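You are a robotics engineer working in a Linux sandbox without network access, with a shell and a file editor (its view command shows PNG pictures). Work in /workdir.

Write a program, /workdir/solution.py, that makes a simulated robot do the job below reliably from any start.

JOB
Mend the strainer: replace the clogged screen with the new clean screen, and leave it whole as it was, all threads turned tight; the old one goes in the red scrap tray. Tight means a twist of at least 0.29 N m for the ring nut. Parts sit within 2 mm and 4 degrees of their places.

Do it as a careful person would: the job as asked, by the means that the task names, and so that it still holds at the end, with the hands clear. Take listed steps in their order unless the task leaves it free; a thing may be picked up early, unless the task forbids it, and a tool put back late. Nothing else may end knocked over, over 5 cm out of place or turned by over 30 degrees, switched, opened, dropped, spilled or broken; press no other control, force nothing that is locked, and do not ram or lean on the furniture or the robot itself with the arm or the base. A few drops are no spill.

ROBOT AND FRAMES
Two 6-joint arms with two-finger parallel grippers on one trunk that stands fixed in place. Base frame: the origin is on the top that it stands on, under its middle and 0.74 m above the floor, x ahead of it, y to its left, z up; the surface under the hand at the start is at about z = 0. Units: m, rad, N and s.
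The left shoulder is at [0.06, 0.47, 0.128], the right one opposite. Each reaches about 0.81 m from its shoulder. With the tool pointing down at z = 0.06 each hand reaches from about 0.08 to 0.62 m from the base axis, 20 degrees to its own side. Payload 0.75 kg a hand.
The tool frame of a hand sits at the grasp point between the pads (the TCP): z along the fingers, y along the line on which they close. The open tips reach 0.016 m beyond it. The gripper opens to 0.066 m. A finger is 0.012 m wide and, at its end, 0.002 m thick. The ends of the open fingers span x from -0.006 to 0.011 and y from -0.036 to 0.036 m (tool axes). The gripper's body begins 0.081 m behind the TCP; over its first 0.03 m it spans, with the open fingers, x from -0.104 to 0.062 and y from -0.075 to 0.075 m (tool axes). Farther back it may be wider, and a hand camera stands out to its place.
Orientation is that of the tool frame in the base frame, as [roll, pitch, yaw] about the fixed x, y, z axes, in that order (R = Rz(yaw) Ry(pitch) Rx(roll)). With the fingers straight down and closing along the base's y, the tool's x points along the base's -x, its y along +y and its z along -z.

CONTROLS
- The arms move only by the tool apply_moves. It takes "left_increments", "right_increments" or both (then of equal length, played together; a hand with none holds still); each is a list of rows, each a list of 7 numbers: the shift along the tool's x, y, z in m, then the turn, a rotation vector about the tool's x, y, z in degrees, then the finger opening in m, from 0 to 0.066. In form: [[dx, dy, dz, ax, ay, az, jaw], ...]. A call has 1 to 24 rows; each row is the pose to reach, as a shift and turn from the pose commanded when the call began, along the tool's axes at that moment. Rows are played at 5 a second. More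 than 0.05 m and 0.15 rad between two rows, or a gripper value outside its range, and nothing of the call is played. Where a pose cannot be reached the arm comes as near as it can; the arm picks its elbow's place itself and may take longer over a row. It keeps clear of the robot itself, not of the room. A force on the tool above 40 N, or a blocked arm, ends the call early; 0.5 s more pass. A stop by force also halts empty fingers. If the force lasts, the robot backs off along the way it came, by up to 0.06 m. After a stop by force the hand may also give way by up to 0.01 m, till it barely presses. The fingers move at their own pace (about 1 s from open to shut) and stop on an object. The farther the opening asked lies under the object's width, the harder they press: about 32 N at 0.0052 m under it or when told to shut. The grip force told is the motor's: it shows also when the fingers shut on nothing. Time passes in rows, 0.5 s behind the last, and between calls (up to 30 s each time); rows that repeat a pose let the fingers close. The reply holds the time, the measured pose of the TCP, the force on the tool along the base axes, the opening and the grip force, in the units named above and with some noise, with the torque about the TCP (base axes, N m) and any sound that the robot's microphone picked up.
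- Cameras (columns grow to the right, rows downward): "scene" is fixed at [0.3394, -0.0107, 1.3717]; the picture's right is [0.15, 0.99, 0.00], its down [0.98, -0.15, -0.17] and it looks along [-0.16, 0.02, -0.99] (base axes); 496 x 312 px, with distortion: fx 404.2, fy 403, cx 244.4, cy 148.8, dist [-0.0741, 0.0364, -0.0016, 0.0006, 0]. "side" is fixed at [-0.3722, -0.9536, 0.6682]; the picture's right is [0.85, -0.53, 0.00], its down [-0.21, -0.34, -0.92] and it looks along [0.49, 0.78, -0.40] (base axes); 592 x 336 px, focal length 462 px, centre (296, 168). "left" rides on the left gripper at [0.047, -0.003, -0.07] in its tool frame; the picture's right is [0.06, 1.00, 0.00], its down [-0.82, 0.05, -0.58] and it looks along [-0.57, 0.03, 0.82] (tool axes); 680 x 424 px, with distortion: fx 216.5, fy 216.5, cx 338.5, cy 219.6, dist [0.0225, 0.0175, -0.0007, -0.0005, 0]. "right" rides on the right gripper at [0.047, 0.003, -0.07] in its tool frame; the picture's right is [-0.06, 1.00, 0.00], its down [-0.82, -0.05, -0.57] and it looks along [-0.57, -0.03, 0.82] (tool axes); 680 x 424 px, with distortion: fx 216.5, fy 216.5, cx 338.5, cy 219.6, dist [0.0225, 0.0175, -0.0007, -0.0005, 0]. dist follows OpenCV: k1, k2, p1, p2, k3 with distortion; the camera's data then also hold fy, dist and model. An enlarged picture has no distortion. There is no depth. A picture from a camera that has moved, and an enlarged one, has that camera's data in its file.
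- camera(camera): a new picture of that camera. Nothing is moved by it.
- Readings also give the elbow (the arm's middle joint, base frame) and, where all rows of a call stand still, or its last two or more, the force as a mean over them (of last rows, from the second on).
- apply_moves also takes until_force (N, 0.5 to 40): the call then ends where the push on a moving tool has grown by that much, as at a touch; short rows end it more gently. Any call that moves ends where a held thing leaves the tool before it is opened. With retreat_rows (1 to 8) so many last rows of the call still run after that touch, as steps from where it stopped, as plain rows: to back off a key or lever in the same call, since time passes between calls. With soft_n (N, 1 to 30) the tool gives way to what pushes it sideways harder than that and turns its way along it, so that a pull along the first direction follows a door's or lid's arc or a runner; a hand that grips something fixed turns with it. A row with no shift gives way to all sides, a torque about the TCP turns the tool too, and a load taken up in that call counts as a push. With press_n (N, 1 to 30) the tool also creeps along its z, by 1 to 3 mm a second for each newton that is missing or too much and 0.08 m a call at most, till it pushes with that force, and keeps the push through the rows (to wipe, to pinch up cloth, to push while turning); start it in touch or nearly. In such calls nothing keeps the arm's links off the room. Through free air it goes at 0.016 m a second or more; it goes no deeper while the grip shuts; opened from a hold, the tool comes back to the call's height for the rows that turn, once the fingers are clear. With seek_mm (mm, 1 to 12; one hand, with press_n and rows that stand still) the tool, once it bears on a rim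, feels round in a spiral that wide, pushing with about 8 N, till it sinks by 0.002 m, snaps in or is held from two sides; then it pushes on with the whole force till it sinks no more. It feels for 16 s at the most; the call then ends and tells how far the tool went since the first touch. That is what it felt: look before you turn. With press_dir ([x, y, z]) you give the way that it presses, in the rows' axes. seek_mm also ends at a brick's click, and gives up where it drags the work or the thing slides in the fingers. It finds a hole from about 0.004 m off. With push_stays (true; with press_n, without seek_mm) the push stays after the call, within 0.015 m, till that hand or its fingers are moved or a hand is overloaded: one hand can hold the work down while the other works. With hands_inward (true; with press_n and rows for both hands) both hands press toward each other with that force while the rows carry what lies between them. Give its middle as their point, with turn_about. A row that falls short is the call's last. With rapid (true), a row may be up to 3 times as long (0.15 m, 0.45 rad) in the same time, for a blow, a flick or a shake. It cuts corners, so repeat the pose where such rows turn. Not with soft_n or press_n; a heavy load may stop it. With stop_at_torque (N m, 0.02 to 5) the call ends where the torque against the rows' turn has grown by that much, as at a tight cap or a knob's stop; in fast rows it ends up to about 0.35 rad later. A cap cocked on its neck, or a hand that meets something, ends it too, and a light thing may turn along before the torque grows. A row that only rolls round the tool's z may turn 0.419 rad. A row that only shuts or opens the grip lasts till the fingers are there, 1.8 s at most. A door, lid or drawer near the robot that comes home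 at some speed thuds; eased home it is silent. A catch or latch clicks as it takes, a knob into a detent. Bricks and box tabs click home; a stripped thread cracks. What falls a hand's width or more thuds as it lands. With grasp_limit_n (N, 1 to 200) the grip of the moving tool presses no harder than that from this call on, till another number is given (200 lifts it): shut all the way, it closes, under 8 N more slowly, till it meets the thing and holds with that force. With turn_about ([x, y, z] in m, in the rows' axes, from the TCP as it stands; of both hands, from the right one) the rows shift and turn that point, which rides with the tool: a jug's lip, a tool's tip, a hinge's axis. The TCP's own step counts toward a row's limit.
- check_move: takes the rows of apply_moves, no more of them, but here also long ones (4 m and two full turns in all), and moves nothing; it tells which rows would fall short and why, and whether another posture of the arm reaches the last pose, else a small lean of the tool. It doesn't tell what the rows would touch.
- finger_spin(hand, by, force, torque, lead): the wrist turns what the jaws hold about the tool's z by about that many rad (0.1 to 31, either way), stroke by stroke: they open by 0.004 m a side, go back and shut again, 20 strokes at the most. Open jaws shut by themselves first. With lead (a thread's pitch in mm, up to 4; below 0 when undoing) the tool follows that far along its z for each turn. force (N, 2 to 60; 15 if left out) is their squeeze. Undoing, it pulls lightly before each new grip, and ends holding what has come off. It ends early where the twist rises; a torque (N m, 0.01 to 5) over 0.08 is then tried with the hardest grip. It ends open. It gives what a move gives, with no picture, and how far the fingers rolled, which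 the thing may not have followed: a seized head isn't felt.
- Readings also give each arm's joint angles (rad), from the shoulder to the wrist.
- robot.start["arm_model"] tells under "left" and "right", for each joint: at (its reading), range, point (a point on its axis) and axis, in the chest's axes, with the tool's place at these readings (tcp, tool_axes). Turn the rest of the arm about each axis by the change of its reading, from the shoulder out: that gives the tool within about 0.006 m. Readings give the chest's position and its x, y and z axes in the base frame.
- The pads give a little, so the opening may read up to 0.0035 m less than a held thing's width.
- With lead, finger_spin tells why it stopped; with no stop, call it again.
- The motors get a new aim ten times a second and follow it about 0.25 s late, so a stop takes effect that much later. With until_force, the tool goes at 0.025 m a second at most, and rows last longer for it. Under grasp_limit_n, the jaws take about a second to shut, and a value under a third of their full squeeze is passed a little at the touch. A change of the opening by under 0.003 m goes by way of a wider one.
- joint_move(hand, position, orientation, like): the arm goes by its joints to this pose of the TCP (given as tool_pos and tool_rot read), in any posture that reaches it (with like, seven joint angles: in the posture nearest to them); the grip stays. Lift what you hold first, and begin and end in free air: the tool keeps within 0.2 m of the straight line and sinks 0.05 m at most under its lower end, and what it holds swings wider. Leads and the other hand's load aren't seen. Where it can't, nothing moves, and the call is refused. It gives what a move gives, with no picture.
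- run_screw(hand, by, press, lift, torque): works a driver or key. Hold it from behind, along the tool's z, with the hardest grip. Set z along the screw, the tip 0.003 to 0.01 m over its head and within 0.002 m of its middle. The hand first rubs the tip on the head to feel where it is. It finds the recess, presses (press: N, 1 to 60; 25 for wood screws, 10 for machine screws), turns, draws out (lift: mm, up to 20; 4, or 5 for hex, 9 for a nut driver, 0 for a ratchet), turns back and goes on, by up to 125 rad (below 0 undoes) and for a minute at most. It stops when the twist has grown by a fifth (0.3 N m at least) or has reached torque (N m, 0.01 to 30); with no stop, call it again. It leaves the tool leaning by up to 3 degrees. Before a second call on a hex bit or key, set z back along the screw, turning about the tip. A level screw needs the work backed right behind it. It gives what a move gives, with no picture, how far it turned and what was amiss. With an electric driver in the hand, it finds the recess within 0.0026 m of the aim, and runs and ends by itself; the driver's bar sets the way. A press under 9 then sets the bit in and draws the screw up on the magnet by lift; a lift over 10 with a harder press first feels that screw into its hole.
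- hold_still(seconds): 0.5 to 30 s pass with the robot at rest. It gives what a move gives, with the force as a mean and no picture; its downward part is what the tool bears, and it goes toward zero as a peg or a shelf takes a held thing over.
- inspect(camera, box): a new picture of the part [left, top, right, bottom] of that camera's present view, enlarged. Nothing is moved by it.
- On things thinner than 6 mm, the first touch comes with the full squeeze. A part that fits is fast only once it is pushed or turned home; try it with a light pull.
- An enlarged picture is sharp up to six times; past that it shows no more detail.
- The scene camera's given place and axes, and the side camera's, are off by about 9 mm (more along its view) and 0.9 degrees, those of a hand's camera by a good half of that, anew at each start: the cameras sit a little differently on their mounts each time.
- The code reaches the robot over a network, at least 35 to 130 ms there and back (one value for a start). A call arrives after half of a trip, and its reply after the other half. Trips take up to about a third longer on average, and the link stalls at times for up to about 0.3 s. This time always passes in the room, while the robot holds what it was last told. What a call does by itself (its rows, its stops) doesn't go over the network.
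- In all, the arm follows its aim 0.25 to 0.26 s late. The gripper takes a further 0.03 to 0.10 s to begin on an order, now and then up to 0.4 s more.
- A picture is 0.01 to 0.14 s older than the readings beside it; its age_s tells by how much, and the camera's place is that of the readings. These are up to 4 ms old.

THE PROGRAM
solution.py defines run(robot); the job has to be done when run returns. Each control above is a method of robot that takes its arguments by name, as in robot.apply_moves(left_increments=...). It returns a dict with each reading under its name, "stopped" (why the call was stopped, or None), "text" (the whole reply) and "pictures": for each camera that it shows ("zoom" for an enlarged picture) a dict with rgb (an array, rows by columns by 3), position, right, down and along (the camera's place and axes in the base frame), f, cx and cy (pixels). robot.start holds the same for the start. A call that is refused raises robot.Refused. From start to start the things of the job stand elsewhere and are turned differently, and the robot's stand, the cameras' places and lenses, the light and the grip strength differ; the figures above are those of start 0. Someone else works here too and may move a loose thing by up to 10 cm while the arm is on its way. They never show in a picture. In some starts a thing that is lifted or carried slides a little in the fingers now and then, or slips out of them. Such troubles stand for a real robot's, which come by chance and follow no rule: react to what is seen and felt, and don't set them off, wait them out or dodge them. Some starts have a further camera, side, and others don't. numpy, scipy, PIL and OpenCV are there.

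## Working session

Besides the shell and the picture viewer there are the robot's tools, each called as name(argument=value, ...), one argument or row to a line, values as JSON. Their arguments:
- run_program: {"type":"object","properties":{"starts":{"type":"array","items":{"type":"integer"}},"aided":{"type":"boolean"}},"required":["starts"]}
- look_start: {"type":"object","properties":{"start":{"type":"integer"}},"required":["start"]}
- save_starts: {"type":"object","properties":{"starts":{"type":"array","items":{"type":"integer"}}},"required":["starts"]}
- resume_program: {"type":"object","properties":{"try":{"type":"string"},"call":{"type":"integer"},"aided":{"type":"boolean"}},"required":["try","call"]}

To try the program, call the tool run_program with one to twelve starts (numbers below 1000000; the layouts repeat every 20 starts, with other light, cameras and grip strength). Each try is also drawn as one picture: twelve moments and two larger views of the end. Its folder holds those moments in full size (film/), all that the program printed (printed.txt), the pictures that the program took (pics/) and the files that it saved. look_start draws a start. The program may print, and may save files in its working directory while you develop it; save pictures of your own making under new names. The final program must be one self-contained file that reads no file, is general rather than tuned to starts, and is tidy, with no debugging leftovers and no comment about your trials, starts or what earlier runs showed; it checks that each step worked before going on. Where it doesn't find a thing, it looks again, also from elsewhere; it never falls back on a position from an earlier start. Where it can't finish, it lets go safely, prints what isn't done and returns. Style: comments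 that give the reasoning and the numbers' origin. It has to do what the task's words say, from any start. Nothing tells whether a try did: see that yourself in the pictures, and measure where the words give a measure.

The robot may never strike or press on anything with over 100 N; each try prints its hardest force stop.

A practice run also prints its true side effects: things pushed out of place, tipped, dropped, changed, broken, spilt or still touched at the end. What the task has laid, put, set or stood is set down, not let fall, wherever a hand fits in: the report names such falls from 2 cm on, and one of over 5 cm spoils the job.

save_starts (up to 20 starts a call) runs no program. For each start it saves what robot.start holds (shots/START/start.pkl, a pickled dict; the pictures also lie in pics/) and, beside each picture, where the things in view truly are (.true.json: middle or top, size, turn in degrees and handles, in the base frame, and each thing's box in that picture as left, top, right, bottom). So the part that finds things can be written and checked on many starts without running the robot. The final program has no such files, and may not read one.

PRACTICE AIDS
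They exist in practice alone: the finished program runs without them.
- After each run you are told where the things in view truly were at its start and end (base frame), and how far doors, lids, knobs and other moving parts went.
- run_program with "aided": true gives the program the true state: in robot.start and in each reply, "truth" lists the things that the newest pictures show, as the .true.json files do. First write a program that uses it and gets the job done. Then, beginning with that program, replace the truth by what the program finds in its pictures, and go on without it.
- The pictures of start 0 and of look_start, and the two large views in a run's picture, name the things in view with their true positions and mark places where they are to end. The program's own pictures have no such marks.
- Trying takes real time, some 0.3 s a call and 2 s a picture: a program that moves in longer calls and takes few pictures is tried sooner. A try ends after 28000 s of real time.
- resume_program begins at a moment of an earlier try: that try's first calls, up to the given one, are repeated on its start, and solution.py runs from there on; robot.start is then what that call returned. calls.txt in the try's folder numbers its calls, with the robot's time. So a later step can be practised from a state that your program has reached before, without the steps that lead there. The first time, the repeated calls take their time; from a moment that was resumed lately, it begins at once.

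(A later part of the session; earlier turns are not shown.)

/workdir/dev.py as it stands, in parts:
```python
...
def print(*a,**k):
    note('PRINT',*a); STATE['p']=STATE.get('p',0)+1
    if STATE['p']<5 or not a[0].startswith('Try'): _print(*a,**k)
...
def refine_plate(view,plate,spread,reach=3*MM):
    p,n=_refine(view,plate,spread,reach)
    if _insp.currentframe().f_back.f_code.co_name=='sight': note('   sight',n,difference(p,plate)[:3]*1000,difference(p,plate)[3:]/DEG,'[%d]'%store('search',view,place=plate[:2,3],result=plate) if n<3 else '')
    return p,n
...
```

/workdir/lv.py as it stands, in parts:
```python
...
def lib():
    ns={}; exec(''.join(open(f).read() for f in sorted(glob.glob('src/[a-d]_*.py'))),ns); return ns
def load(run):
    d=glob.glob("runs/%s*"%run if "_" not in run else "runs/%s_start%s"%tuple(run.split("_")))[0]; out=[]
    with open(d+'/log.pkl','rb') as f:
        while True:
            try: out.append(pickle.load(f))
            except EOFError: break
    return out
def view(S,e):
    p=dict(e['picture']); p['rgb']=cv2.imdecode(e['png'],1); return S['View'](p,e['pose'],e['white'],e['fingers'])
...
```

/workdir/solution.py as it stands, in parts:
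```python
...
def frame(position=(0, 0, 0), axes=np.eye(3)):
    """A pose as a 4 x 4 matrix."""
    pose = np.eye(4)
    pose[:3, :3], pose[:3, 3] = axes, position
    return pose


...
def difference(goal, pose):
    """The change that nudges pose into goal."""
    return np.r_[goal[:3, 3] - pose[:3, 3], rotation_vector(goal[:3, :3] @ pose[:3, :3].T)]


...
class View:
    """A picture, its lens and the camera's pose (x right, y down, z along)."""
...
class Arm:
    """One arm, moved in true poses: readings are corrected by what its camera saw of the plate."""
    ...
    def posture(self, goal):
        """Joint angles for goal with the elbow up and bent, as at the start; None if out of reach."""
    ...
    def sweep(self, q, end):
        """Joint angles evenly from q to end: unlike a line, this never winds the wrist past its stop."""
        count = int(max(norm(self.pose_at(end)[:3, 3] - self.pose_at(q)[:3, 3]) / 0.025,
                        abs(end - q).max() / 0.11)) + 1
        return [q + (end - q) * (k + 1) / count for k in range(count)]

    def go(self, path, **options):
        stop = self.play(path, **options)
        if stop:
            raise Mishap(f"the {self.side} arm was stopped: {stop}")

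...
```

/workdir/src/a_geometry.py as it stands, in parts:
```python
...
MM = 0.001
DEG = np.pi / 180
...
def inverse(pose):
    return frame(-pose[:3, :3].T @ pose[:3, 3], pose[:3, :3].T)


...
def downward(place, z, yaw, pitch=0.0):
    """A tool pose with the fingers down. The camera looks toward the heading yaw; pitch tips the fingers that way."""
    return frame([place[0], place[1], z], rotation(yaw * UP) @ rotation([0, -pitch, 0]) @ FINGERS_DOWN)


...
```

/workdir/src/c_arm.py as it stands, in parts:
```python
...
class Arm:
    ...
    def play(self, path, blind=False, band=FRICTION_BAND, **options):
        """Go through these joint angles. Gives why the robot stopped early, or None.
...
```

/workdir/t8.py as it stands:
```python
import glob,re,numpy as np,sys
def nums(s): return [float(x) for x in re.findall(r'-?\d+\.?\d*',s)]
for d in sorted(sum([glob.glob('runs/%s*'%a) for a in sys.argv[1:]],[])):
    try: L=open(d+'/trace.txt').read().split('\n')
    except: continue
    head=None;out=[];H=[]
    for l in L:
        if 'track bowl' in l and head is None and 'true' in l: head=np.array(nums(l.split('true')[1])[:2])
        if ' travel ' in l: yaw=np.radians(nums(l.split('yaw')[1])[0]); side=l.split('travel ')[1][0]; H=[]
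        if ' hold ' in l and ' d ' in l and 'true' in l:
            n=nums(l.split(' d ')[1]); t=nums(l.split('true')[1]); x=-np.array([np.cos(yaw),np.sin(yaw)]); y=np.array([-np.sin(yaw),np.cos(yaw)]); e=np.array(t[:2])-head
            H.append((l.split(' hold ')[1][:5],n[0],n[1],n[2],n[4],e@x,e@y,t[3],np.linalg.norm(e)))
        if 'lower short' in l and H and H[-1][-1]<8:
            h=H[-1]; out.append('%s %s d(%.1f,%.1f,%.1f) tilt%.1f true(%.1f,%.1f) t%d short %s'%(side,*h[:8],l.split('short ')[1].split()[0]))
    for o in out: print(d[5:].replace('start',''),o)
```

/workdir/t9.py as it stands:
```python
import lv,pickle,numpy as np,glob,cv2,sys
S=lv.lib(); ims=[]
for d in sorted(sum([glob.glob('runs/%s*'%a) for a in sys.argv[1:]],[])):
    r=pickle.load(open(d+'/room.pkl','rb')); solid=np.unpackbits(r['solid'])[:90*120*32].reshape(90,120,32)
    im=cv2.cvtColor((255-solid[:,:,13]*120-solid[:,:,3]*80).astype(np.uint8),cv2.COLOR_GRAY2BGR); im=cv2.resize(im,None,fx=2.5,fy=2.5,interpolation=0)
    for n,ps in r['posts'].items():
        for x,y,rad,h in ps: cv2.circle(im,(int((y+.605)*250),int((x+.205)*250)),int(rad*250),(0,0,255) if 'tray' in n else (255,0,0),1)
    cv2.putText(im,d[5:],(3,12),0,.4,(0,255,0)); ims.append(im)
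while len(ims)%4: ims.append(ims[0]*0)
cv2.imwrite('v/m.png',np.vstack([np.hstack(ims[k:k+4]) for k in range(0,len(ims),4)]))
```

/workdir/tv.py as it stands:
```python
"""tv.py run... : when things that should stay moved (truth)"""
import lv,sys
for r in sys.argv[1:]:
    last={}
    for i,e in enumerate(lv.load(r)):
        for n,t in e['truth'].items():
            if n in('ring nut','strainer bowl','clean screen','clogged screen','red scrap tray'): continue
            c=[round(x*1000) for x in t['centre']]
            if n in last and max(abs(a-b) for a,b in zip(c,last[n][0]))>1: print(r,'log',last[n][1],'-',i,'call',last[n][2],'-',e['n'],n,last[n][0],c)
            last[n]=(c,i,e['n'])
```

View /workdir/v/m.png

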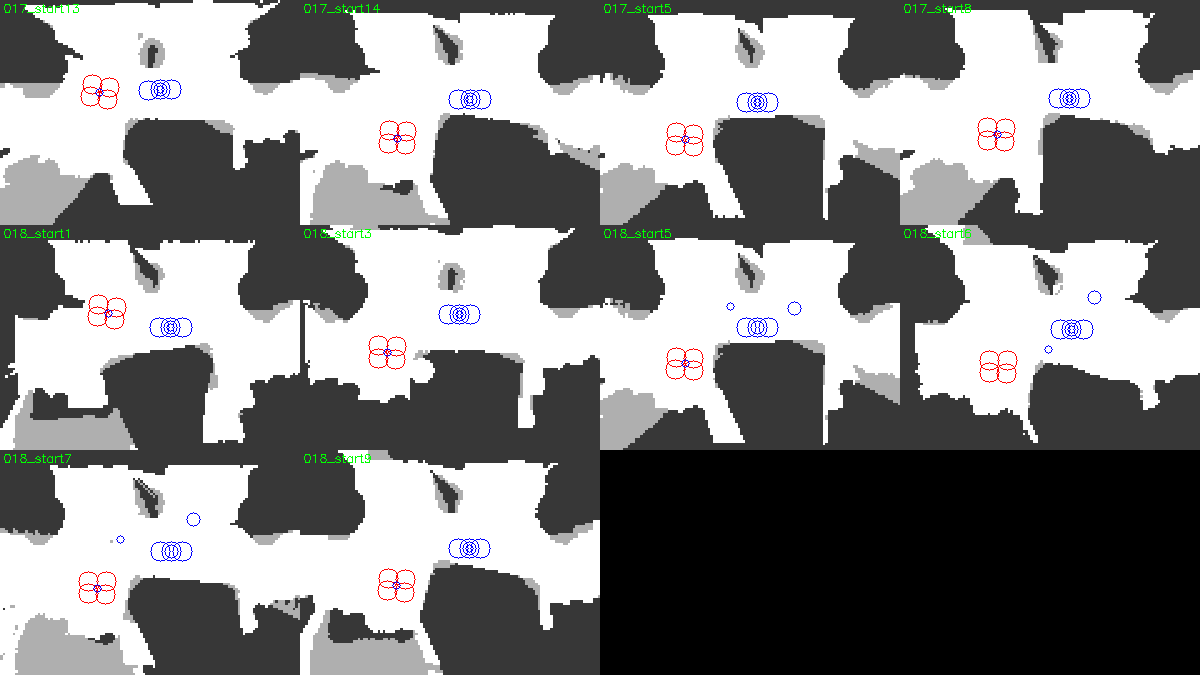

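run_program(
  starts=[5,6,7,3,10,12],
  aided=true,
)

```text
start 5: the program ran to its end; ended at 746 s after 443 calls; force stops 0; side effects: none; picture: runs/019_start5/film.png
truly, at the start (base frame, m): clean screen middle [0.117, -0.081, 0.028], turned -134.0 degrees; strainer bowl middle [0.2, 0.03, 0.071], turned -90.0 degrees; ring nut middle [0.2, 0.03, 0.046], turned -90.0 degrees; clogged screen middle [0.2, 0.03, 0.066], turned -90.0 degrees; red scrap tray top [0.35, -0.26, 0.004], turned -93.0 degrees; leaflet middle [0.355, 0.079, 0.133], turned -88.0 degrees; scrap tray middle [0.35, -0.26, 0.018], turned -93.0 degrees; descaler tub middle [0.585, -0.215, 0.048], turned -99.0 degrees; spring tub middle [0.51, -0.42, 0.03], turned -106.0 degrees; gaskets carton middle [0.605, -0.34, 0.025], turned -93.0 degrees; sealant bottle middle [0.445, 0.39, 0.051], turned -77.0 degrees; washer tub middle [0.495, -0.51, 0.022], turned -109.0 degrees; oil bottle middle [0.57, 0.345, 0.061], turned -79.0 degrees; hose tails carton middle [0.6, -0.49, 0.03], turned -86.0 degrees
truly, at the end (base frame, m): clean screen middle [0.2, 0.029, 0.066], turned 60.0 degrees; strainer bowl middle [0.2, 0.03, 0.071], turned -92.0 degrees; ring nut middle [0.2, 0.03, 0.046], turned 161.0 degrees; clogged screen middle [0.352, -0.255, 0.032], turned 16.0 degrees; red scrap tray top [0.35, -0.26, 0.004], turned -93.0 degrees; scrap tray middle [0.35, -0.26, 0.018], turned -93.0 degrees; leaflet middle [0.355, 0.079, 0.133], turned -88.0 degrees; sealant bottle middle [0.445, 0.39, 0.051], turned -77.0 degrees; o-ring tub middle [0.44, 0.475, 0.028], turned -74.0 degrees; spring tub middle [0.51, -0.42, 0.03], turned -106.0 degrees
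Done: the clean screen is in, the nut is tight and the clogged screen is in the tray.

start 6: the program ran to its end; ended at 767 s after 424 calls; force stops 0; side effects: none; picture: runs/019_start6/film.png
truly, at the start (base frame, m): clean screen middle [0.278, -0.011, 0.028], turned 174.0 degrees; strainer bowl middle [0.2, 0.08, 0.071], turned -90.0 degrees; ring nut middle [0.2, 0.08, 0.046], turned -90.0 degrees; clogged screen middle [0.2, 0.08, 0.066], turned -90.0 degrees; red scrap tray top [0.35, -0.21, 0.004], turned -93.0 degrees; leaflet middle [0.477, 0.121, 0.133], turned -105.0 degrees; scrap tray middle [0.35, -0.21, 0.018], turned -93.0 degrees; descaler tub middle [0.585, -0.165, 0.048], turned -99.0 degrees; spring tub middle [0.51, -0.37, 0.03], turned -106.0 degrees; sealant bottle middle [0.445, 0.44, 0.051], turned -77.0 degrees; gaskets carton middle [0.605, -0.29, 0.025], turned -93.0 degrees; oil bottle middle [0.57, 0.395, 0.061], turned -79.0 degrees; washer tub middle [0.495, -0.46, 0.022], turned -109.0 degrees
truly, at the end (base frame, m): clean screen middle [0.2, 0.08, 0.066], turned 142.0 degrees; strainer bowl middle [0.201, 0.08, 0.071], turned -90.0 degrees; ring nut middle [0.2, 0.08, 0.046], turned 170.0 degrees; clogged screen middle [0.352, -0.208, 0.032], turned 60.0 degrees; red scrap tray top [0.35, -0.21, 0.004], turned -93.0 degrees; scrap tray middle [0.35, -0.21, 0.018], turned -93.0 degrees; sealant bottle middle [0.445, 0.44, 0.051], turned -77.0 degrees; leaflet middle [0.477, 0.121, 0.133], turned -105.0 degrees; o-ring tub middle [0.44, 0.525, 0.028], turned -74.0 degrees; spring tub middle [0.51, -0.37, 0.03], turned -106.0 degrees; washer tub middle [0.495, -0.46, 0.022], turned -109.0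 degrees
Trying again: the clean screen is no longer where it was.
Done: the clean screen is in, the nut is tight and the clogged screen is in the tray.

start 7: the program ran to its end; ended at 743 s after 434 calls; force stops 0; side effects: none; picture: runs/019_start7/film.png
truly, at the start (base frame, m): clean screen middle [0.15, -0.126, 0.028], turned -91.0 degrees; strainer bowl middle [0.2, 0.08, 0.071], turned -90.0 degrees; ring nut middle [0.2, 0.08, 0.046], turned -90.0 degrees; clogged screen middle [0.2, 0.08, 0.066], turned -90.0 degrees; red scrap tray top [0.35, -0.21, 0.004], turned -93.0 degrees; leaflet middle [0.413, 0.121, 0.133], turned -95.0 degrees; scrap tray middle [0.35, -0.21, 0.018], turned -93.0 degrees; descaler tub middle [0.585, -0.165, 0.048], turned -99.0 degrees; spring tub middle [0.51, -0.37, 0.03], turned -106.0 degrees; sealant bottle middle [0.445, 0.44, 0.051], turned -77.0 degrees; oil bottle middle [0.57, 0.395, 0.061], turned -79.0 degrees; gaskets carton middle [0.605, -0.29, 0.025], turned -93.0 degrees; washer tub middle [0.495, -0.46, 0.022], turned -109.0 degrees
truly, at the end (base frame, m): clean screen middle [0.201, 0.08, 0.066], turned 32.0 degrees; strainer bowl middle [0.2, 0.08, 0.071], turned -89.0 degrees; ring nut middle [0.2, 0.08, 0.046], turned 169.0 degrees; clogged screen middle [0.354, -0.211, 0.032], turned 134.0 degrees; red scrap tray top [0.35, -0.21, 0.004], turned -93.0 degrees; scrap tray middle [0.35, -0.21, 0.018], turned -93.0 degrees; leaflet middle [0.413, 0.121, 0.133], turned -95.0 degrees; sealant bottle middle [0.445, 0.44, 0.051], turned -77.0 degrees; spring tub middle [0.51, -0.37, 0.03], turned -106.0 degrees; o-ring tub middle [0.44, 0.525, 0.028], turned -74.0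 degrees; washer tub middle [0.495, -0.46, 0.022], turned -109.0 degrees
Done: the clean screen is in, the nut is tight and the clogged screen is in the tray.

start 3: the program ran to its end; ended at 867 s after 567 calls; force stops 0; side effects: none; picture: runs/019_start3/film.png
truly, at the start (base frame, m): clean screen middle [0.189, -0.199, 0.028], turned -10.0 degrees; strainer bowl middle [0.15, 0.03, 0.071], turned -90.0 degrees; ring nut middle [0.15, 0.03, 0.046], turned -90.0 degrees; clogged screen middle [0.15, 0.03, 0.066], turned -90.0 degrees; red scrap tray top [0.3, -0.26, 0.004], turned -93.0 degrees; leaflet middle [0.402, 0.056, 0.133], turned -91.0 degrees; spring tub middle [0.46, -0.42, 0.03], turned -106.0 degrees; washer tub middle [0.445, -0.51, 0.022], turned -109.0 degrees; hose tails carton middle [0.55, -0.49, 0.03], turned -86.0 degrees; gaskets carton middle [0.555, -0.34, 0.025], turned -93.0 degrees; scrap tray middle [0.3, -0.26, 0.018], turned -93.0 degrees; descaler tub middle [0.535, -0.215, 0.048], turned -99.0 degrees; sealant bottle middle [0.395, 0.39, 0.051], turned -77.0 degrees; oil bottle middle [0.52, 0.345, 0.061], turned -79.0 degrees
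truly, at the end (base frame, m): clean screen middle [0.15, 0.03, 0.066], turned -16.0 degrees; strainer bowl middle [0.15, 0.03, 0.071], turned -91.0 degrees; ring nut middle [0.15, 0.03, 0.046], turned 172.0 degrees; clogged screen middle [0.303, -0.259, 0.032], turned 14.0 degrees; red scrap tray top [0.3, -0.26, 0.004], turned -93.0 degrees; scrap tray middle [0.3, -0.26, 0.018], turned -93.0 degrees; sealant bottle middle [0.395, 0.39, 0.051], turned -77.0 degrees; o-ring tub middle [0.39, 0.475, 0.028], turned -74.0 degrees; leaflet middle [0.402, 0.056, 0.133], turned -91.0 degrees; spring tub middle [0.46, -0.42, 0.03], turned -106.0 degrees; oil bottle middle [0.52, 0.345, 0.061], turned -79.0 degrees; washer tub middle [0.445, -0.51, 0.022], turned -109.0 degrees; descaler tub middle [0.535, -0.215, 0.048], turned -99.0 degrees
Done: the clean screen is in, the nut is tight and the clogged screen is in the tray.

start 10: the program ran to its end; ended at 662 s after 356 calls; force stops 0; side effects: none; picture: runs/019_start10/film.png
truly, at the start (base frame, m): clean screen middle [0.322, 0.081, 0.028], turned -107.0 degrees; strainer bowl middle [0.2, 0.08, 0.071], turned -90.0 degrees; ring nut middle [0.2, 0.08, 0.046], turned -90.0 degrees; clogged screen middle [0.2, 0.08, 0.066], turned -90.0 degrees; red scrap tray top [0.35, -0.21, 0.004], turned -93.0 degrees; leaflet middle [0.505, 0.11, 0.133], turned -87.0 degrees; scrap tray middle [0.35, -0.21, 0.018], turned -93.0 degrees; descaler tub middle [0.585, -0.165, 0.048], turned -99.0 degrees; sealant bottle middle [0.445, 0.44, 0.051], turned -77.0 degrees; spring tub middle [0.51, -0.37, 0.03], turned -106.0 degrees; gaskets carton middle [0.605, -0.29, 0.025], turned -93.0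 degrees; oil bottle middle [0.57, 0.395, 0.061], turned -79.0 degrees
truly, at the end (base frame, m): clean screen middle [0.2, 0.08, 0.066], turned 89.0 degrees; strainer bowl middle [0.2, 0.08, 0.071], turned 90.0 degrees; ring nut middle [0.2, 0.08, 0.046], turned -13.0 degrees; clogged screen middle [0.351, -0.211, 0.032], turned -123.0 degrees; red scrap tray top [0.35, -0.21, 0.004], turned -93.0 degrees; scrap tray middle [0.35, -0.21, 0.018], turned -93.0 degrees; sealant bottle middle [0.445, 0.44, 0.051], turned -77.0 degrees; spring tub middle [0.51, -0.37, 0.03], turned -106.0 degrees; leaflet middle [0.505, 0.11, 0.133], turned -87.0 degrees; o-ring tub middle [0.44, 0.525, 0.028], turned -74.0 degrees; washer tub middle [0.495, -0.46, 0.022], turned -109.0 degrees
Done: the clean screen is in, the nut is tight and the clogged screen is in the tray.

start 12: the program ran to its end; ended at 768 s after 457 calls; force stops 0; side effects: none; picture: runs/019_start12/film.png
truly, at the start (base frame, m): clean screen middle [0.145, -0.005, 0.028], turned 131.0 degrees; strainer bowl middle [0.3, 0.08, 0.071], turned -90.0 degrees; ring nut middle [0.3, 0.08, 0.046], turned -90.0 degrees; clogged screen middle [0.3, 0.08, 0.066], turned -90.0 degrees; red scrap tray top [0.366, -0.151, 0.004], turned -121.0 degrees; scrap tray middle [0.366, -0.151, 0.018], turned -121.0 degrees; leaflet middle [0.596, 0.112, 0.133], turned -84.0 degrees; descaler tub middle [0.685, -0.165, 0.048], turned -99.0 degrees; sealant bottle middle [0.545, 0.44, 0.051], turned -77.0 degrees; spring tub middle [0.61, -0.37, 0.03], turned -106.0 degrees
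truly, at the end (base frame, m): clean screen middle [0.3, 0.08, 0.066], turned 158.0 degrees; strainer bowl middle [0.3, 0.08, 0.071], turned 86.0 degrees; ring nut middle [0.3, 0.08, 0.046], turned -52.0 degrees; clogged screen middle [0.367, -0.152, 0.032], turned 16.0 degrees; red scrap tray top [0.366, -0.151, 0.004], turned -121.0 degrees; scrap tray middle [0.366, -0.151, 0.018], turned -121.0 degrees
Done: the clean screen is in, the nut is tight and the clogged screen is in the tray.
```

```bash
cd /workdir; python sm.py 019 | grep -v ring; python tv.py 019_5 019_6 019_7 019_3 019_10 019_12; python t8.py 019; cat > fr.py <<'EOF'
import pickle,glob,numpy as np,sys
np.set_printoptions(precision=1,suppress=True,linewidth=200)
for d in sorted(sum([glob.glob('runs/%s*'%a) for a in sys.argv[1:]],[])):
    P=pickle.load(open(d+'/play.pkl','rb'))
    for side in('left','right'):
        E=[[] for _ in range(6)]
        for p in P:
            if p['side']!=side or p['blind'] or p['stop']: continue
            aim=p['q0'].copy(); s=np.zeros(6)
            for q in p['path']:
                t=abs(q-aim)>.8e-3; s=np.where(t,np.sign(q-aim),s); aim=np.where(t,q,aim)
            for j in range(6):
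                if s[j]: E[j].append((s[j],(p['q'][j]-aim[j])*1000,abs(aim[j]-p['q0'][j])*1000))
        o=[]
        for e in E:
            e=np.array(e); x=e[:,0]*e[:,1]; o.append('%5.1f+-%3.1f'%(np.median(x),1.48*np.median(abs(x-np.median(x)))))
        print(d[5:],side[0],len(E[1]),' '.join(o))
EOF
python fr.py 019
```

```text
019_start10 t=662 cal=44 grip=31 sights<3:1/33 short=-1.1 -1.1 -0.5 0.3 wind=['0.6 0.69 turns 3.01'] travelmiss=8
   holdmax [0.9, 0.9, 1.1, 0.7, 0.1, 0.1] bad>.3: ['14:clean=0.32', '29:clean=0.32', '48:clean=0.47'] NONE: []
019_start12 t=768 cal=44 grip=25 sights<3:0/49 short=0.1 -1.2 -0.4 4.5 4.6 2.8 wind=['0.6 0.62 turns 3.12'] travelmiss=8
   holdmax [1.6, 1.2, 1.4, 0.5, 0.3, 0.0] bad>.3: [] NONE: []
019_start3 t=867 cal=44 grip=34 sights<3:2/63 short=0.1 0.9 -0.2 6.8 6.9 6.7 6.3 1.2 wind=['0.6 0.76 turns 3.01'] travelmiss=15
   holdmax [7.2, 1.3, 5.5, 0.9, 10.1, 0.0] bad>.3: ['17:clean=0.41', '33:scrap=0.40', '35:clean=0.44', '53:clean=0.41'] NONE: ['12:recog:scrap', '13:recog:scrap', '32:recog:scrap']
019_start5 t=746 cal=44 grip=30 sights<3:0/47 short=-0.2 3.8 -0.3 0.4 wind=['0.6 0.62 turns 3.02'] travelmiss=7
   holdmax [2.0, 0.6, 1.5, 0.4, 0.2, 0.0] bad>.3: ['12:scrap=0.37', '27:scrap=0.36'] NONE: []
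019_start6 t=767 cal=44 grip=31 sights<3:0/37 short=-1.2 -4.3 -0.7 0.5 wind=['0.6 0.63 turns 3.04'] travelmiss=10
   holdmax [4.3, 0.9, 1.7, 0.4, 7.1, 0.0] bad>.3: ['14:clean=0.34', '29:clean=0.47', '36:clogged=0.47', '51:clean=0.31', '57:clean=0.41', '58:clean=0.41'] NONE: ['52:track:clean', '53:recog:clean']
    377 #204 PRINT Trying again: the clean screen is no longer where it was.
019_start7 t=743 cal=44 grip=25 sights<3:9/46 short=-0.7 -4.9 -0.8 6.0 0.1 wind=['0.6 0.75 turns 3.02'] travelmiss=12
   holdmax [1.2, 1.1, 3.3, 0.5, 0.3, 0.0] bad>.3: ['13:scrap=0.44', '35:scrap=0.44'] NONE: ['1:recog:bowl']
019_10 l clean d(0.5,-0.0,-1.1) tilt0.1 true(-1.0,-0.3) t0 short -0.5
019_10 l bowl  d(-0.1,-0.9,-0.2) tilt-0.0 true(0.0,0.0) t0 short 0.3
019_12 l clean d(1.4,-0.2,-0.4) tilt0.3 true(-1.4,0.4) t0 short -0.4
019_12 l bowl  d(0.5,-0.1,0.9) tilt0.0 true(1.5,-2.6) t0 short 4.5
019_12 l bowl  d(1.5,0.1,1.0) tilt0.2 true(1.5,-2.6) t2 short 4.6
019_12 l bowl  d(0.6,-0.1,0.5) tilt0.1 true(3.2,-1.6) t2 short 2.8
019_3 r clean d(1.1,-0.0,-0.7) tilt0.2 true(-1.2,-0.7) t1 short -0.2
019_3 r bowl  d(-3.8,-0.8,-1.3) tilt-5.9 true(2.7,-1.7) t3 short 6.8
019_3 r bowl  d(-5.1,-1.2,-0.5) tilt-7.4 true(1.2,-3.4) t0 short 6.9
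019_3 r bowl  d(-6.3,-0.6,-0.4) tilt-8.9 true(2.4,-2.7) t0 short 6.7
019_3 r bowl  d(-5.5,1.2,0.5) tilt-7.7 true(1.5,-2.4) t2 short 6.3
019_3 r bowl  d(-7.1,-1.0,-0.1) tilt-10.1 true(1.9,-0.5) t1 short 1.2
019_5 l clean d(0.4,0.2,-0.5) tilt0.1 true(2.0,-0.0) t1 short -0.3
019_5 l bowl  d(-1.0,-0.3,-0.9) tilt-0.2 true(1.0,-0.0) t1 short 0.4
019_6 l clean d(0.2,-0.1,-1.1) tilt0.1 true(-1.0,-0.3) t0 short -0.7
019_6 l bowl  d(-0.2,-0.5,-0.7) tilt-0.1 true(1.6,1.5) t0 short 0.5
019_7 l clean d(0.5,0.1,2.6) tilt0.0 true(-0.7,-0.7) t0 short -0.8
019_7 l bowl  d(-1.2,0.3,-0.1) tilt-0.3 true(1.9,0.5) t0 short 6.0
019_7 l bowl  d(-1.2,-0.7,-0.3) tilt-0.3 true(1.2,-0.7) t1 short 0.1
019_start10 l 89   0.6+-2.7   0.7+-3.9   1.1+-5.1   1.4+-3.6   0.5+-3.5   0.3+-4.6
019_start10 r 32   0.2+-3.0   3.2+-7.7   2.6+-8.6   0.8+-3.5   1.0+-8.1   0.2+-3.8
019_start12 l 138   0.8+-1.8  -0.3+-3.5   2.1+-4.8   0.4+-2.3   1.4+-3.7   1.4+-3.5
019_start12 r 30   0.5+-2.4   3.8+-10.4   2.7+-4.2  -0.1+-1.7   0.1+-4.9   0.4+-3.0
019_start3 l 7   2.2+-1.9   4.2+-8.2  -2.3+-8.7   0.3+-4.2  -0.5+-3.0   2.7+-6.0
019_start3 r 245   0.4+-2.6  -0.7+-4.4   3.2+-7.0   0.8+-2.8   3.4+-5.3   2.1+-4.0
019_start5 l 148   1.0+-2.5  -1.3+-3.5   2.3+-5.0   1.0+-1.7   1.8+-3.7   1.1+-3.2
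019_start5 r 27   4.0+-4.3   1.9+-5.7   1.1+-5.0   1.1+-3.0   0.5+-4.3   1.6+-4.4
019_start6 l 109   0.7+-1.7   0.7+-3.2   3.0+-3.5   0.5+-2.2   3.1+-4.2   2.1+-3.9
019_start6 r 27   2.5+-4.7   2.6+-8.1   3.6+-8.2  -0.2+-3.0   3.6+-5.4   1.1+-4.7
019_start7 l 122   1.7+-2.9  -0.8+-2.2   1.1+-3.2   0.8+-3.3   1.5+-3.6   2.5+-4.7
019_start7 r 29   0.7+-2.5   2.6+-5.9  -0.3+-3.8   0.3+-2.9   0.0+-4.8   0.5+-4.1
```

```bash
cd /workdir && cat > fr2.py <<'EOF'
import pickle,glob,numpy as np,sys
E=[[] for _ in range(6)]
for d in sorted(sum([glob.glob('runs/%s*'%a) for a in sys.argv[1:]],[])):
    P=pickle.load(open(d+'/play.pkl','rb'))
    for side in('left','right'):
        last=np.zeros(6)
        for p in P:
            if p['side']!=side: continue
            aim=(p['aim0'] if p['blind'] else p['q0']).copy(); s=np.zeros(6)
            for q in p['path']:
                t=abs(q-aim)>.8e-3; s=np.where(t,np.sign(q-aim),s); aim=np.where(t,q,aim)
            if not p['blind'] and not p['stop']:
                for j in range(6): E[j].append((s[j],last[j],(p['q'][j]-aim[j])*1000,abs(aim[j]-p['q0'][j])*1000,len(p['path'])))
            last=np.where(s!=0,s,last) if not p['blind'] else 0*s
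def st(x): return '%5.1f+-%4.1f(%3d)'%(np.median(x),1.48*np.median(abs(x-np.median(x))),len(x)) if len(x)>3 else ' '*16
for j in range(6):
    e=np.array(E[j]); o=['still '+st(e[e[:,0]==0,2])]
    for rev in(1,-1):
        o.append('| same' if rev==1 else '| rev')
        for lo,hi in((0,4),(4,15),(15,1e4)):
            m=(e[:,0]*e[:,1]==rev)&(e[:,3]>=lo)&(e[:,3]<hi); o.append(st(e[m,0]*e[m,2]))
    print(j,*o)
EOF
python fr2.py 019; grep -A70 "== put_cover_on" runs/019_start12/trace.txt | tail -52 | grep -v "  sight" | cut -c1-130 | head -40
```

```text
0 still   0.1+- 0.8(293) | same   0.5+- 2.0(151)   1.7+- 3.4( 29)   1.7+- 4.6( 19) | rev   0.5+- 2.2(259)   1.1+- 2.5(136)   2.3+- 4.4( 66)
1 still  -0.2+- 0.8(130) | same  -0.8+- 1.9(185)   0.0+- 4.1(118)   2.3+- 7.7( 88) | rev  -0.8+- 2.2(144)  -3.1+- 3.6(120)   2.2+-10.1(147)
2 still   0.1+- 2.0( 58) | same   1.3+- 3.1( 83)   2.5+- 6.0( 98)   1.4+- 7.5( 97) | rev   1.7+- 3.4(151)   2.9+- 4.0(238)   4.2+- 6.9(203)
3 still   0.1+- 1.6(279) | same   0.7+- 2.3(193)   0.9+- 3.1( 46)  -0.3+- 3.5( 17) | rev   0.2+- 2.1(286)   1.4+- 3.1(105)  -1.6+- 8.6( 18)
4 still   0.0+- 2.3( 95) | same   2.4+- 3.7( 90)   2.8+- 4.6( 82)   0.3+- 5.3(120) | rev   1.5+- 3.3(171)   3.5+- 3.7(227)   2.2+- 6.1(143)
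5 still   0.3+- 1.8(150) | same   2.1+- 3.4(143)   2.5+- 4.8( 47)  -0.6+- 4.4( 73) | rev   0.8+- 3.5(206)   2.5+- 3.6(241)   2.7+- 5.5( 73)
447 #272 [64] hold bowl wi d [ 0.5 -0.1  0.9] [0.1 0.  0. ] at [ 0.5 -0.1 40.5] bad 0.03 true [299.  82.  60.] 0
451 #275    settle [-0.4 -0.   0.6]
451 #276 [65] hold bowl wi d [ 0.4 -0.1  0.9] [0.1 0.  0. ] at [ 0.5 -0.1 40.5] bad 0.02 true [300.  82.  60.] 0
456 #280    settle [ 0.1 -0.5  0.6]
456 #281 [66] hold bowl wi d [ 0.5 -0.1  0.6] [0.1 0.  0. ] at [ 0.5 -0.1 40.2] bad 0.03 true [300.  83.  60.] 0
462 #285    settle [ 0.2 -0.7  0.4]
462 #286 [67] hold bowl wi d [ 0.5 -0.1  0.9] [0.1 0.  0. ] at [ 0.5 -0.1 40.5] bad 0.03 true [300.  83.  60.] 0
465 #288       lag -1.4 z 95.3 [-1.8, 4.9, -3.0]
466 #289       lag -0.4 z 92.1 [4.2, -7.5, 1.3]
468 #290       lag 3.1 z 91.7 [-0.2, -0.7, 3.1]
470 #291       lag 6.5 z 91.0 [2.5, -5.3, 8.8]
471 #292 lower short 4.5 miss [-0.1  0.5]
475 #295    settle [-0.3 -0.2  0.5]
475 #296 [68] hold bowl wi d [1.4 0.  1.2] [ 0.   0.2 -0. ] at [ 1.5  0.  40.8] bad 0.02 true [301.  83.  60.] 3
478 #298    settle [0.5 0.2 0.1]
478 #299 [69] hold bowl wi d [ 1.5 -0.   1. ] [0.1 0.2 0. ] at [ 1.5 -0.  40.6] bad 0.03 true [299.  82.  61.] 3
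483 #303    settle [-0.1 -0.7  1.7]
483 #304 [70] hold bowl wi d [1.5 0.  0.9] [0.  0.2 0. ] at [ 1.5  0.  40.6] bad 0.03 true [300.  83.  60.] 2
486 #306    settle [ 0.4 -0.2 -0.9]
486 #307 [71] hold bowl wi d [1.5 0.  0.7] [0.  0.2 0. ] at [ 1.5  0.  40.3] bad 0.03 true [299.  83.  62.] 2
491 #311    settle [-0.  -0.5  1.5]
491 #312 [72] hold bowl wi d [1.5 0.1 1. ] [0.  0.2 0. ] at [ 1.5  0.1 40.6] bad 0.03 true [300.  83.  59.] 2
494 #314       lag -0.3 z 92.3 [2.4, -3.4, -0.9]
496 #315       lag 2.7 z 91.3 [5.7, -8.9, 5.8]
497 #316       lag 6.6 z 91.2 [2.9, -4.3, 6.9]
498 #317 lower short 4.6 miss [-0.2  0. ]
505 #322    settle [0.1 0.  1.5]
505 #323 [73] hold bowl wi d [ 0.7 -0.1  0.6] [ 0.1  0.1 -0. ] at [ 0.7 -0.1 40.2] bad 0.03 true [301.  82.  60.] 2
510 #327    settle [-0.4 -0.6  1.4]
510 #328 [74] hold bowl wi d [ 0.7 -0.1  0.6] [ 0.1  0.1 -0. ] at [ 0.7 -0.1 40.2] bad 0.02 true [302.  83.  59.] 1
513 #330    settle [ 0.4  0.4 -1. ]
513 #331 [75] hold bowl wi d [ 0.6 -0.1  0.6] [ 0.1  0.1 -0. ] at [ 0.7 -0.1 40.2] bad 0.03 true [302.  82.  62.] 1
518 #335    settle [-0.7  0.8  0.2]
518 #336 [76] hold bowl wi d [ 0.6 -0.   0.6] [ 0.1  0.1 -0. ] at [ 0.7 -0.  40.2] bad 0.03 true [303.  81.  61.] 1
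521 #338    settle [ 0.1 -0.2  0.7]
521 #339 [77] hold bowl wi d [ 0.6 -0.1  0.5] [ 0.1  0.1 -0. ] at [ 0.7 -0.1 40.1] bad 0.03 true [302.  83.  60.] 2
524 #341       lag -0.2 z 95.9 [-0.1, 1.3, -2.5]
525 #342       lag 0.9 z 93.0 [-4.8, 5.9, -4.7]
```

```bash
cd /workdir && grep "calib" runs/019_start12/trace.txt | cut -c1-170; grep "track bowl" runs/019_start12/trace.txt | sed -n '1,4p;12,13p' | cut -c1-120;  grep -A32 "== put_cover_on" runs/019_start12/trace.txt | grep "sight\|travel\|hold\|jaw" | cut -c1-130 | head -14; python lv.py 019_12 2 640 63 66 019_3:69 019_3:71
```

```text
24 #22 calib left 4 [-0.  -0.  -0.2  0.4 -3.1  0.2] [ 0.   0.  -2.2] [310.2  79.3   0. ] mount [ 7.1 -4.5 -4.1]
46 #36 calib right 4 [-0.7 -0.1 -0.2  0.4 -0.4 -4.2] [ 2.3  3.  -2.4] [310.2  79.3   0. ] mount [-4.   2.   5.5]
66 #46 [15] track bowl wi d [-0.3  0.1 -0.1] [ 0.   0.1 -0.5] at [309.9  79.4  45.9] bad 0.07 true [300.  80.  46.] 0
70 #49 [16] track bowl wi d [-0.3  0.1 -0.4] [-0.   0.1 -0.9] at [309.9  79.4  45.6] bad 0.05 true [300.  80.  46.] 0
89 #61 [17] track bowl wi d [-0.2  0.2 -0.4] [ 0.  -0.   0.9] at [310.   79.6  46.9] bad 0.02 true [300.  80.  47.] 0
108 #70 [18] track bowl wi d [-0.2  0.3 -0.1] [-0.  -0.   0.7] at [310.   79.6  48.1] bad 0.02 true [300.  80.  48.] 0
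238 #126 [30] track bowl wi d [-0.2 -0.2  0.1] [ 0.   0.1 -0.5] at [310.   79.1  54.8] bad 0.05 true [300.  80.  55.] 0
244 #131 [31] track bowl wi d [0.  0.  0.1] [0.  0.1 0.5] at [310.   79.1  55. ] bad 0.02 true [300.  80.  55.] 0
412 #244 travel left [210.5 208.5 104.1] yaw 30 pitch 0 miss [ 1.8 -0.1 -2.9]
425 #256 jaw left [209.5 210.8  43.3] yaw 30 pitch 0 w 42.3 23.5
427 #258 [61] hold bowl wi d [0.6 0.2 0.6] [-0.1  0.1 -0. ] at [ 0.6  0.2 40.2] bad 0.02 true [199. 212.  35.] 0
436 #260 travel left [309.6  79.1 160.2] yaw -150 pitch 0 miss [-0.1 -1.2  4.2]
440 #264    sight 6 [-0.5  1.6  0.1] [-0.2  0.   0. ] 
440 #264 [62] hold bowl wi d [ 0.6 -0.1  1.4] [0.1 0.  0. ] at [ 0.7 -0.1 41. ] bad 0.06 true [301.  80. 120.] 1
445 #269    sight 5 [-0.1  0.1 -0.1] [-0.1 -0.  -0. ] 
445 #269 [63] hold bowl wi d [ 0.5 -0.1  0.9] [0.1 0.  0. ] at [ 0.5 -0.1 40.5] bad 0.02 true [300.  82.  62.] 0
447 #272    sight 5 [-0.1 -0.1 -0.1] [-0.  0. -0.] 
447 #272 [64] hold bowl wi d [ 0.5 -0.1  0.9] [0.1 0.  0. ] at [ 0.5 -0.1 40.5] bad 0.03 true [299.  82.  60.] 0
451 #276    sight 5 [0.2 0.  0.1] [ 0.  -0.1 -0. ] 
451 #276 [65] hold bowl wi d [ 0.4 -0.1  0.9] [0.1 0.  0. ] at [ 0.5 -0.1 40.5] bad 0.02 true [300.  82.  60.] 0
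456 #281    sight 5 [-0.2 -0.3 -0. ] [0. 0. 0.] 
456 #281 [66] hold bowl wi d [ 0.5 -0.1  0.6] [0.1 0.  0. ] at [ 0.5 -0.1 40.2] bad 0.03 true [300.  83.  60.] 0
```

View /workdir/v/m.png

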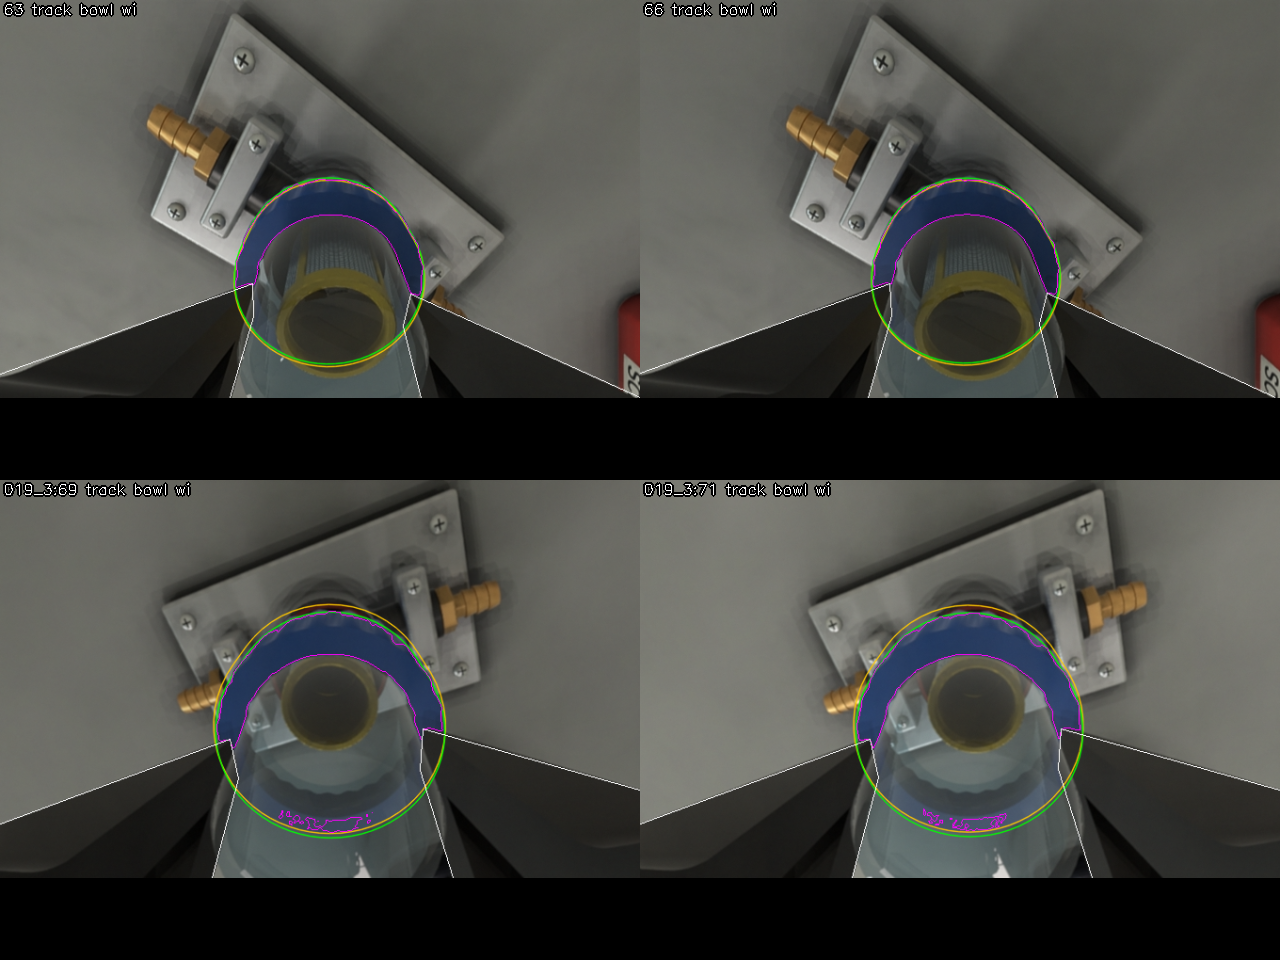

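```bash
cd /workdir && cat > t10.py <<'EOF'
import lv,numpy as np,sys
S=lv.lib(); globals().update(S); np.set_printoptions(precision=1,suppress=True)
for r,ii,yaw in(('019_12',(62,63,64,65,66,67,70),-150),('019_3',(69,70,71,72,73,74,75),166),('019_7',range(66,72),None)):
    L=lv.load(r)
    if yaw is None: continue
    for i in ii:
        e=L[i]
        if e['tag']!='track' or e['pivot'] is None: continue
        v=lv.view(S,e); t=e['truth']['ring nut']; P=e['plate']; tc=np.array(t['centre']); head=np.array(L[16]['truth']['ring nut']['centre'])
        best=(0,)
        for dy in(0,-8,8):
            tool=downward(P[:2,3],tc[2]+.04,(yaw+dy)*DEG); g=inverse(tool)@P
            for k in range(3): g,n=refine_plate(v,g,np.r_[[.01]*3,[4*DEG]*3],7*MM if k==0 else 3*MM)
            if n>best[0]: best=(n,g)
        if best[0]<3: continue
        n,g=best; rel=P@inverse(g)@e['result']; tool=P@inverse(g)
        print(r,i,n,'vision',(rel[:3,3]-P[:3,3])*1000,'true',(tc-head*[1,1,0])*1000,t['tilt'],'tool axis',tool[:2,2]/DEG)
EOF
python t10.py
```

```text
019_12 62 5 vision [  0.4   0.  119.6] true [  1.   0. 120.] 1 tool axis [-0.2  0.4]
019_12 63 4 vision [-0.1  1.6 61.7] true [ 0.  2. 62.] 0 tool axis [-0.2  0.2]
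019_12 64 5 vision [-1.   2.4 59.9] true [-1.  2. 60.] 0 tool axis [-0.2  0.2]
019_12 65 5 vision [ 0.1  2.1 59.8] true [ 0.  2. 60.] 0 tool axis [-0.1  0. ]
019_12 66 5 vision [-0.3  2.8 60.4] true [ 0.  3. 60.] 0 tool axis [-0.3 -0. ]
019_12 67 4 vision [-0.7  2.7 59.7] true [ 0.  3. 60.] 0 tool axis [-0.3  0.3]
019_12 70 5 vision [-0.5  2.8 58.9] true [ 0.  3. 60.] 2 tool axis [-0.4  0.1]
019_3 69 5 vision [  1.6  -0.5 118.6] true [  2.  -1. 119.] 1 tool axis [ 0. -1.]
019_3 70 6 vision [  1.8   1.5 120. ] true [  2.   1. 120.] 0 tool axis [ 0.3 -0.6]
019_3 71 6 vision [  2.3   2.  116.6] true [  3.   1. 117.] 0 tool axis [ 0.1 -0.7]
019_3 72 6 vision [  2.7   1.4 117.1] true [  3.   1. 117.] 0 tool axis [ 0.3 -0.7]
019_3 73 6 vision [ 2.8  1.8 61.1] true [ 3.  1. 60.] 0 tool axis [ 0.3 -0.2]
019_3 74 6 vision [ 2.7  1.2 58.1] true [ 3.  1. 57.] 2 tool axis [ 0.5 -0.3]
019_3 75 6 vision [ 3.2  1.3 58.4] true [ 3.  1. 57.] 1 tool axis [ 0.4 -0.5]
```

```bash
cd /workdir && grep -A32 "== put_cover_on" runs/019_start12/trace.txt | tail -14 | cut -c1-130; python - <<'EOF'
import pickle,numpy as np,lv
np.set_printoptions(precision=1,suppress=True,linewidth=200)
for p in pickle.load(open('runs/019_start12/play.pkl','rb')):
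    if 265<=p['n']<=281: print(p['n'],p['blind'],len(p['path']),(p['aim']-p['q0'])*1000,(p['q']-p['aim'])*1000)
EOF
grep -n "def sight" -A12 solution.py | head -20
```

```text
447 #272    sight 5 [-0.1 -0.1 -0.1] [-0.  0. -0.] 
447 #272 [64] hold bowl wi d [ 0.5 -0.1  0.9] [0.1 0.  0. ] at [ 0.5 -0.1 40.5] bad 0.03 true [299.  82.  60.] 0
451 #275    settle [-0.4 -0.   0.6]
451 #276    sight 5 [0.2 0.  0.1] [ 0.  -0.1 -0. ] 
451 #276 [65] hold bowl wi d [ 0.4 -0.1  0.9] [0.1 0.  0. ] at [ 0.5 -0.1 40.5] bad 0.02 true [300.  82.  60.] 0
456 #280    settle [ 0.1 -0.5  0.6]
456 #281    sight 5 [-0.2 -0.3 -0. ] [0. 0. 0.] 
456 #281 [66] hold bowl wi d [ 0.5 -0.1  0.6] [0.1 0.  0. ] at [ 0.5 -0.1 40.2] bad 0.03 true [300.  83.  60.] 0
462 #285    settle [ 0.2 -0.7  0.4]
462 #286    sight 4 [ 0.1  0.  -0.2] [-0. -0. -0.] 
462 #286 [67] hold bowl wi d [ 0.5 -0.1  0.9] [0.1 0.  0. ] at [ 0.5 -0.1 40.5] bad 0.03 true [300.  83.  60.] 0
465 #288       lag -1.4 z 95.3 [-1.8, 4.9, -3.0]
466 #289       lag -0.4 z 92.1 [4.2, -7.5, 1.3]
468 #290       lag 3.1 z 91.7 [-0.2, -0.7, 3.1]
266 False 5 [   0.    29.2  155.6    0.  -192.    -4.2] [  3.    2.5 -10.5  -1.8   0.4  -0.4]
267 False 1 [-2.2 -2.5 10.5  2.4  0.   0. ] [ 1.6  1.3  5.9  0.2 -4.1  0.8]
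268 False 1 [-1.6 -1.3 -5.9  0.   3.7  0. ] [-0.3 -0.2 -1.8  0.3  0.6  0. ]
270 False 1 [ 3.3  2.8  1.5 -2.8 -8.9  3.1] [ 2.   1.6 -3.1 -2.7 -6.6  3.8]
271 False 1 [-2.  -1.6  3.1  2.7  6.6 -3.8] [ 0.7  1.1 -0.3 -0.1  1.1  1.9]
273 False 1 [ 2.1  2.6 -4.5 -2.4 -5.3  1.8] [ 3.   0.4 -3.  -3.  -3.8  5.2]
274 False 1 [-3.   0.   3.   3.   3.8 -5.2] [ 0.1  0.8 -3.8  1.7  2.3  1.1]
275 False 1 [ 0.  -1.3  3.8 -1.7 -2.3 -1.1] [ 0.2  0.2  1.7 -2.5 -3.3 -1.6]
277 False 1 [ 3.6  3.6 -6.4 -1.9  0.   7. ] [  3.9   7.4 -10.7  -4.1  -1.1   3.5]
278 False 1 [-3.9 -7.4 10.7  4.1  1.6 -3.5] [ 0.5  2.7  4.6 -0.8 -1.  -1.8]
279 False 1 [ 0.  -2.7 -4.6  0.8  1.   1.8] [ 0.4 -1.5 -2.1  0.8  4.   3.1]
280 False 1 [-0.9  1.5  2.1 -0.8 -4.  -3.1] [-1.5 -1.4  4.2  2.8 -3.4  1.3]
754:    def sight(self, plate, points):
755-        """Correct the pose by a picture of the plate's screws, which also shows these points."""
756-        screws, spread = around(plate, (0.04, 0.068), (0.01, 0.035)), np.r_[[2 * MM] * 3, [0.4 * DEG] * 3]
757-        view = self.picture(np.vstack([screws, points]))
758-        seen, count = refine_plate(view, plate, spread, 5 * MM)
759-        if not count:
760-            seen, count = refine_plate(self.sharp_picture(screws), plate, spread, 5 * MM)
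761-        self.touch_up = plate @ inverse(seen) @ self.touch_up
762-        return view.posed(self.pose @ self.mount)
763-
764-    # -- motion
765-
766-    def play(self, path, blind=False, band=FRICTION_BAND, **options):
--
1085:    def sight_from(self, picture, thing, floor=0.0, closely=False):
1086-        """The thing's pose if this camera shows it. With closely, a hand goes to look where it is by the strainer."""
1087-        places = [place for place in candidates(picture(), thing) if not self.room.is_built_up(place)]
1088-        for place in places[:4]:
1089-            if closely and self.by_strainer(place):
1090-                pose = self.look_closely(thing, place)
```

```bash
cd /workdir && cat > e9.py <<'EOF'

def run(robot):
    np.set_printoptions(precision=1,suppress=True,linewidth=200)
    arm=Arm(robot,'left')
    def told(r): return frame(r['left_tool_pos'],Rotation.from_euler('xyz',r['left_tool_rot']).as_matrix())
    def show(tag,T,pic):
        m=inverse(T)@View(pic).pose; d=difference(m,arm.told_mount); print(tag,m[:3,3]*1000,d[3:]*1000)
    show('start',told(robot.start),robot.start['pictures']['left'])
    for yaw in (0,-100,60):
        arm.go(arm.sweep(arm.q,arm.posture(downward([.2,.25],.25,yaw*DEG))))
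        T=told(arm.reply); r=robot.camera(camera='left'); show('cam %d'%yaw,T,r['pictures']['left'])
        if yaw==0: print([k for k in r if 'right' not in k],list(arm.reply['pictures']))
        show('  zoom',T,robot.inspect(camera='left',box=[200,50,400,200])['pictures']['zoom'])
        h=robot.hold_still(seconds=.5); show('  hold',told(h),robot.camera(camera='left')['pictures']['left'])
EOF
cat src/a_*.py src/b_*.py src/c_*.py e9.py > solution.py
```

```text
(no output)
```

run_program(
  starts=[12],
  aided=true,
)

```text
start 12: the program ran to its end; ended at 17 s after 16 calls; force stops 0; side effects: none; picture: runs/020_start12/film.png
truly, at the start (base frame, m): clean screen middle [0.145, -0.005, 0.028], turned 131.0 degrees; strainer bowl middle [0.3, 0.08, 0.071], turned -90.0 degrees; ring nut middle [0.3, 0.08, 0.046], turned -90.0 degrees; clogged screen middle [0.3, 0.08, 0.066], turned -90.0 degrees; red scrap tray top [0.366, -0.151, 0.004], turned -121.0 degrees; scrap tray middle [0.366, -0.151, 0.018], turned -121.0 degrees; leaflet middle [0.596, 0.112, 0.133], turned -84.0 degrees; descaler tub middle [0.685, -0.165, 0.048], turned -99.0 degrees; sealant bottle middle [0.545, 0.44, 0.051], turned -77.0 degrees; spring tub middle [0.61, -0.37, 0.03], turned -106.0 degrees
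truly, at the end (base frame, m): clean screen middle [0.145, -0.005, 0.028], turned 131.0 degrees; strainer bowl middle [0.3, 0.08, 0.071], turned -90.0 degrees; ring nut middle [0.3, 0.08, 0.046], turned -90.0 degrees; clogged screen middle [0.3, 0.08, 0.066], turned -90.0 degrees; red scrap tray top [0.366, -0.151, 0.004], turned -121.0 degrees; scrap tray middle [0.366, -0.151, 0.018], turned -121.0 degrees; leaflet middle [0.596, 0.112, 0.133], turned -84.0 degrees; descaler tub middle [0.685, -0.165, 0.048], turned -99.0 degrees; spring tub middle [0.61, -0.37, 0.03], turned -106.0 degrees
start [ 46.8  -1.9 -69.6] [-0.  0. -0.]
cam 0 [ 46.9  -2.  -70.1] [0.8 0.2 1.1]
['stopped', 'text', 'taken', 'truth', 'pictures'] []
  zoom [ 46.9  -2.  -70.1] [0.8 0.2 1.1]
  hold [ 47.   -2.  -70.2] [0.6 0.2 1.2]
cam -100 [ 48.2  -2.4 -70.1] [ 4.6 -1.8  1.4]
  zoom [ 48.2  -2.4 -70.1] [ 4.6 -1.8  1.4]
  hold [ 48.2  -2.6 -70. ] [ 2.7 -1.9  1.2]
cam 60 [ 46.4  -3.  -69.8] [-0.2 -1.6 -0.4]
  zoom [ 46.4  -3.  -69.7] [-0.3 -1.6 -0.4]
  hold [ 46.4  -3.1 -69.7] [-0.6 -1.8 -0.4]
```

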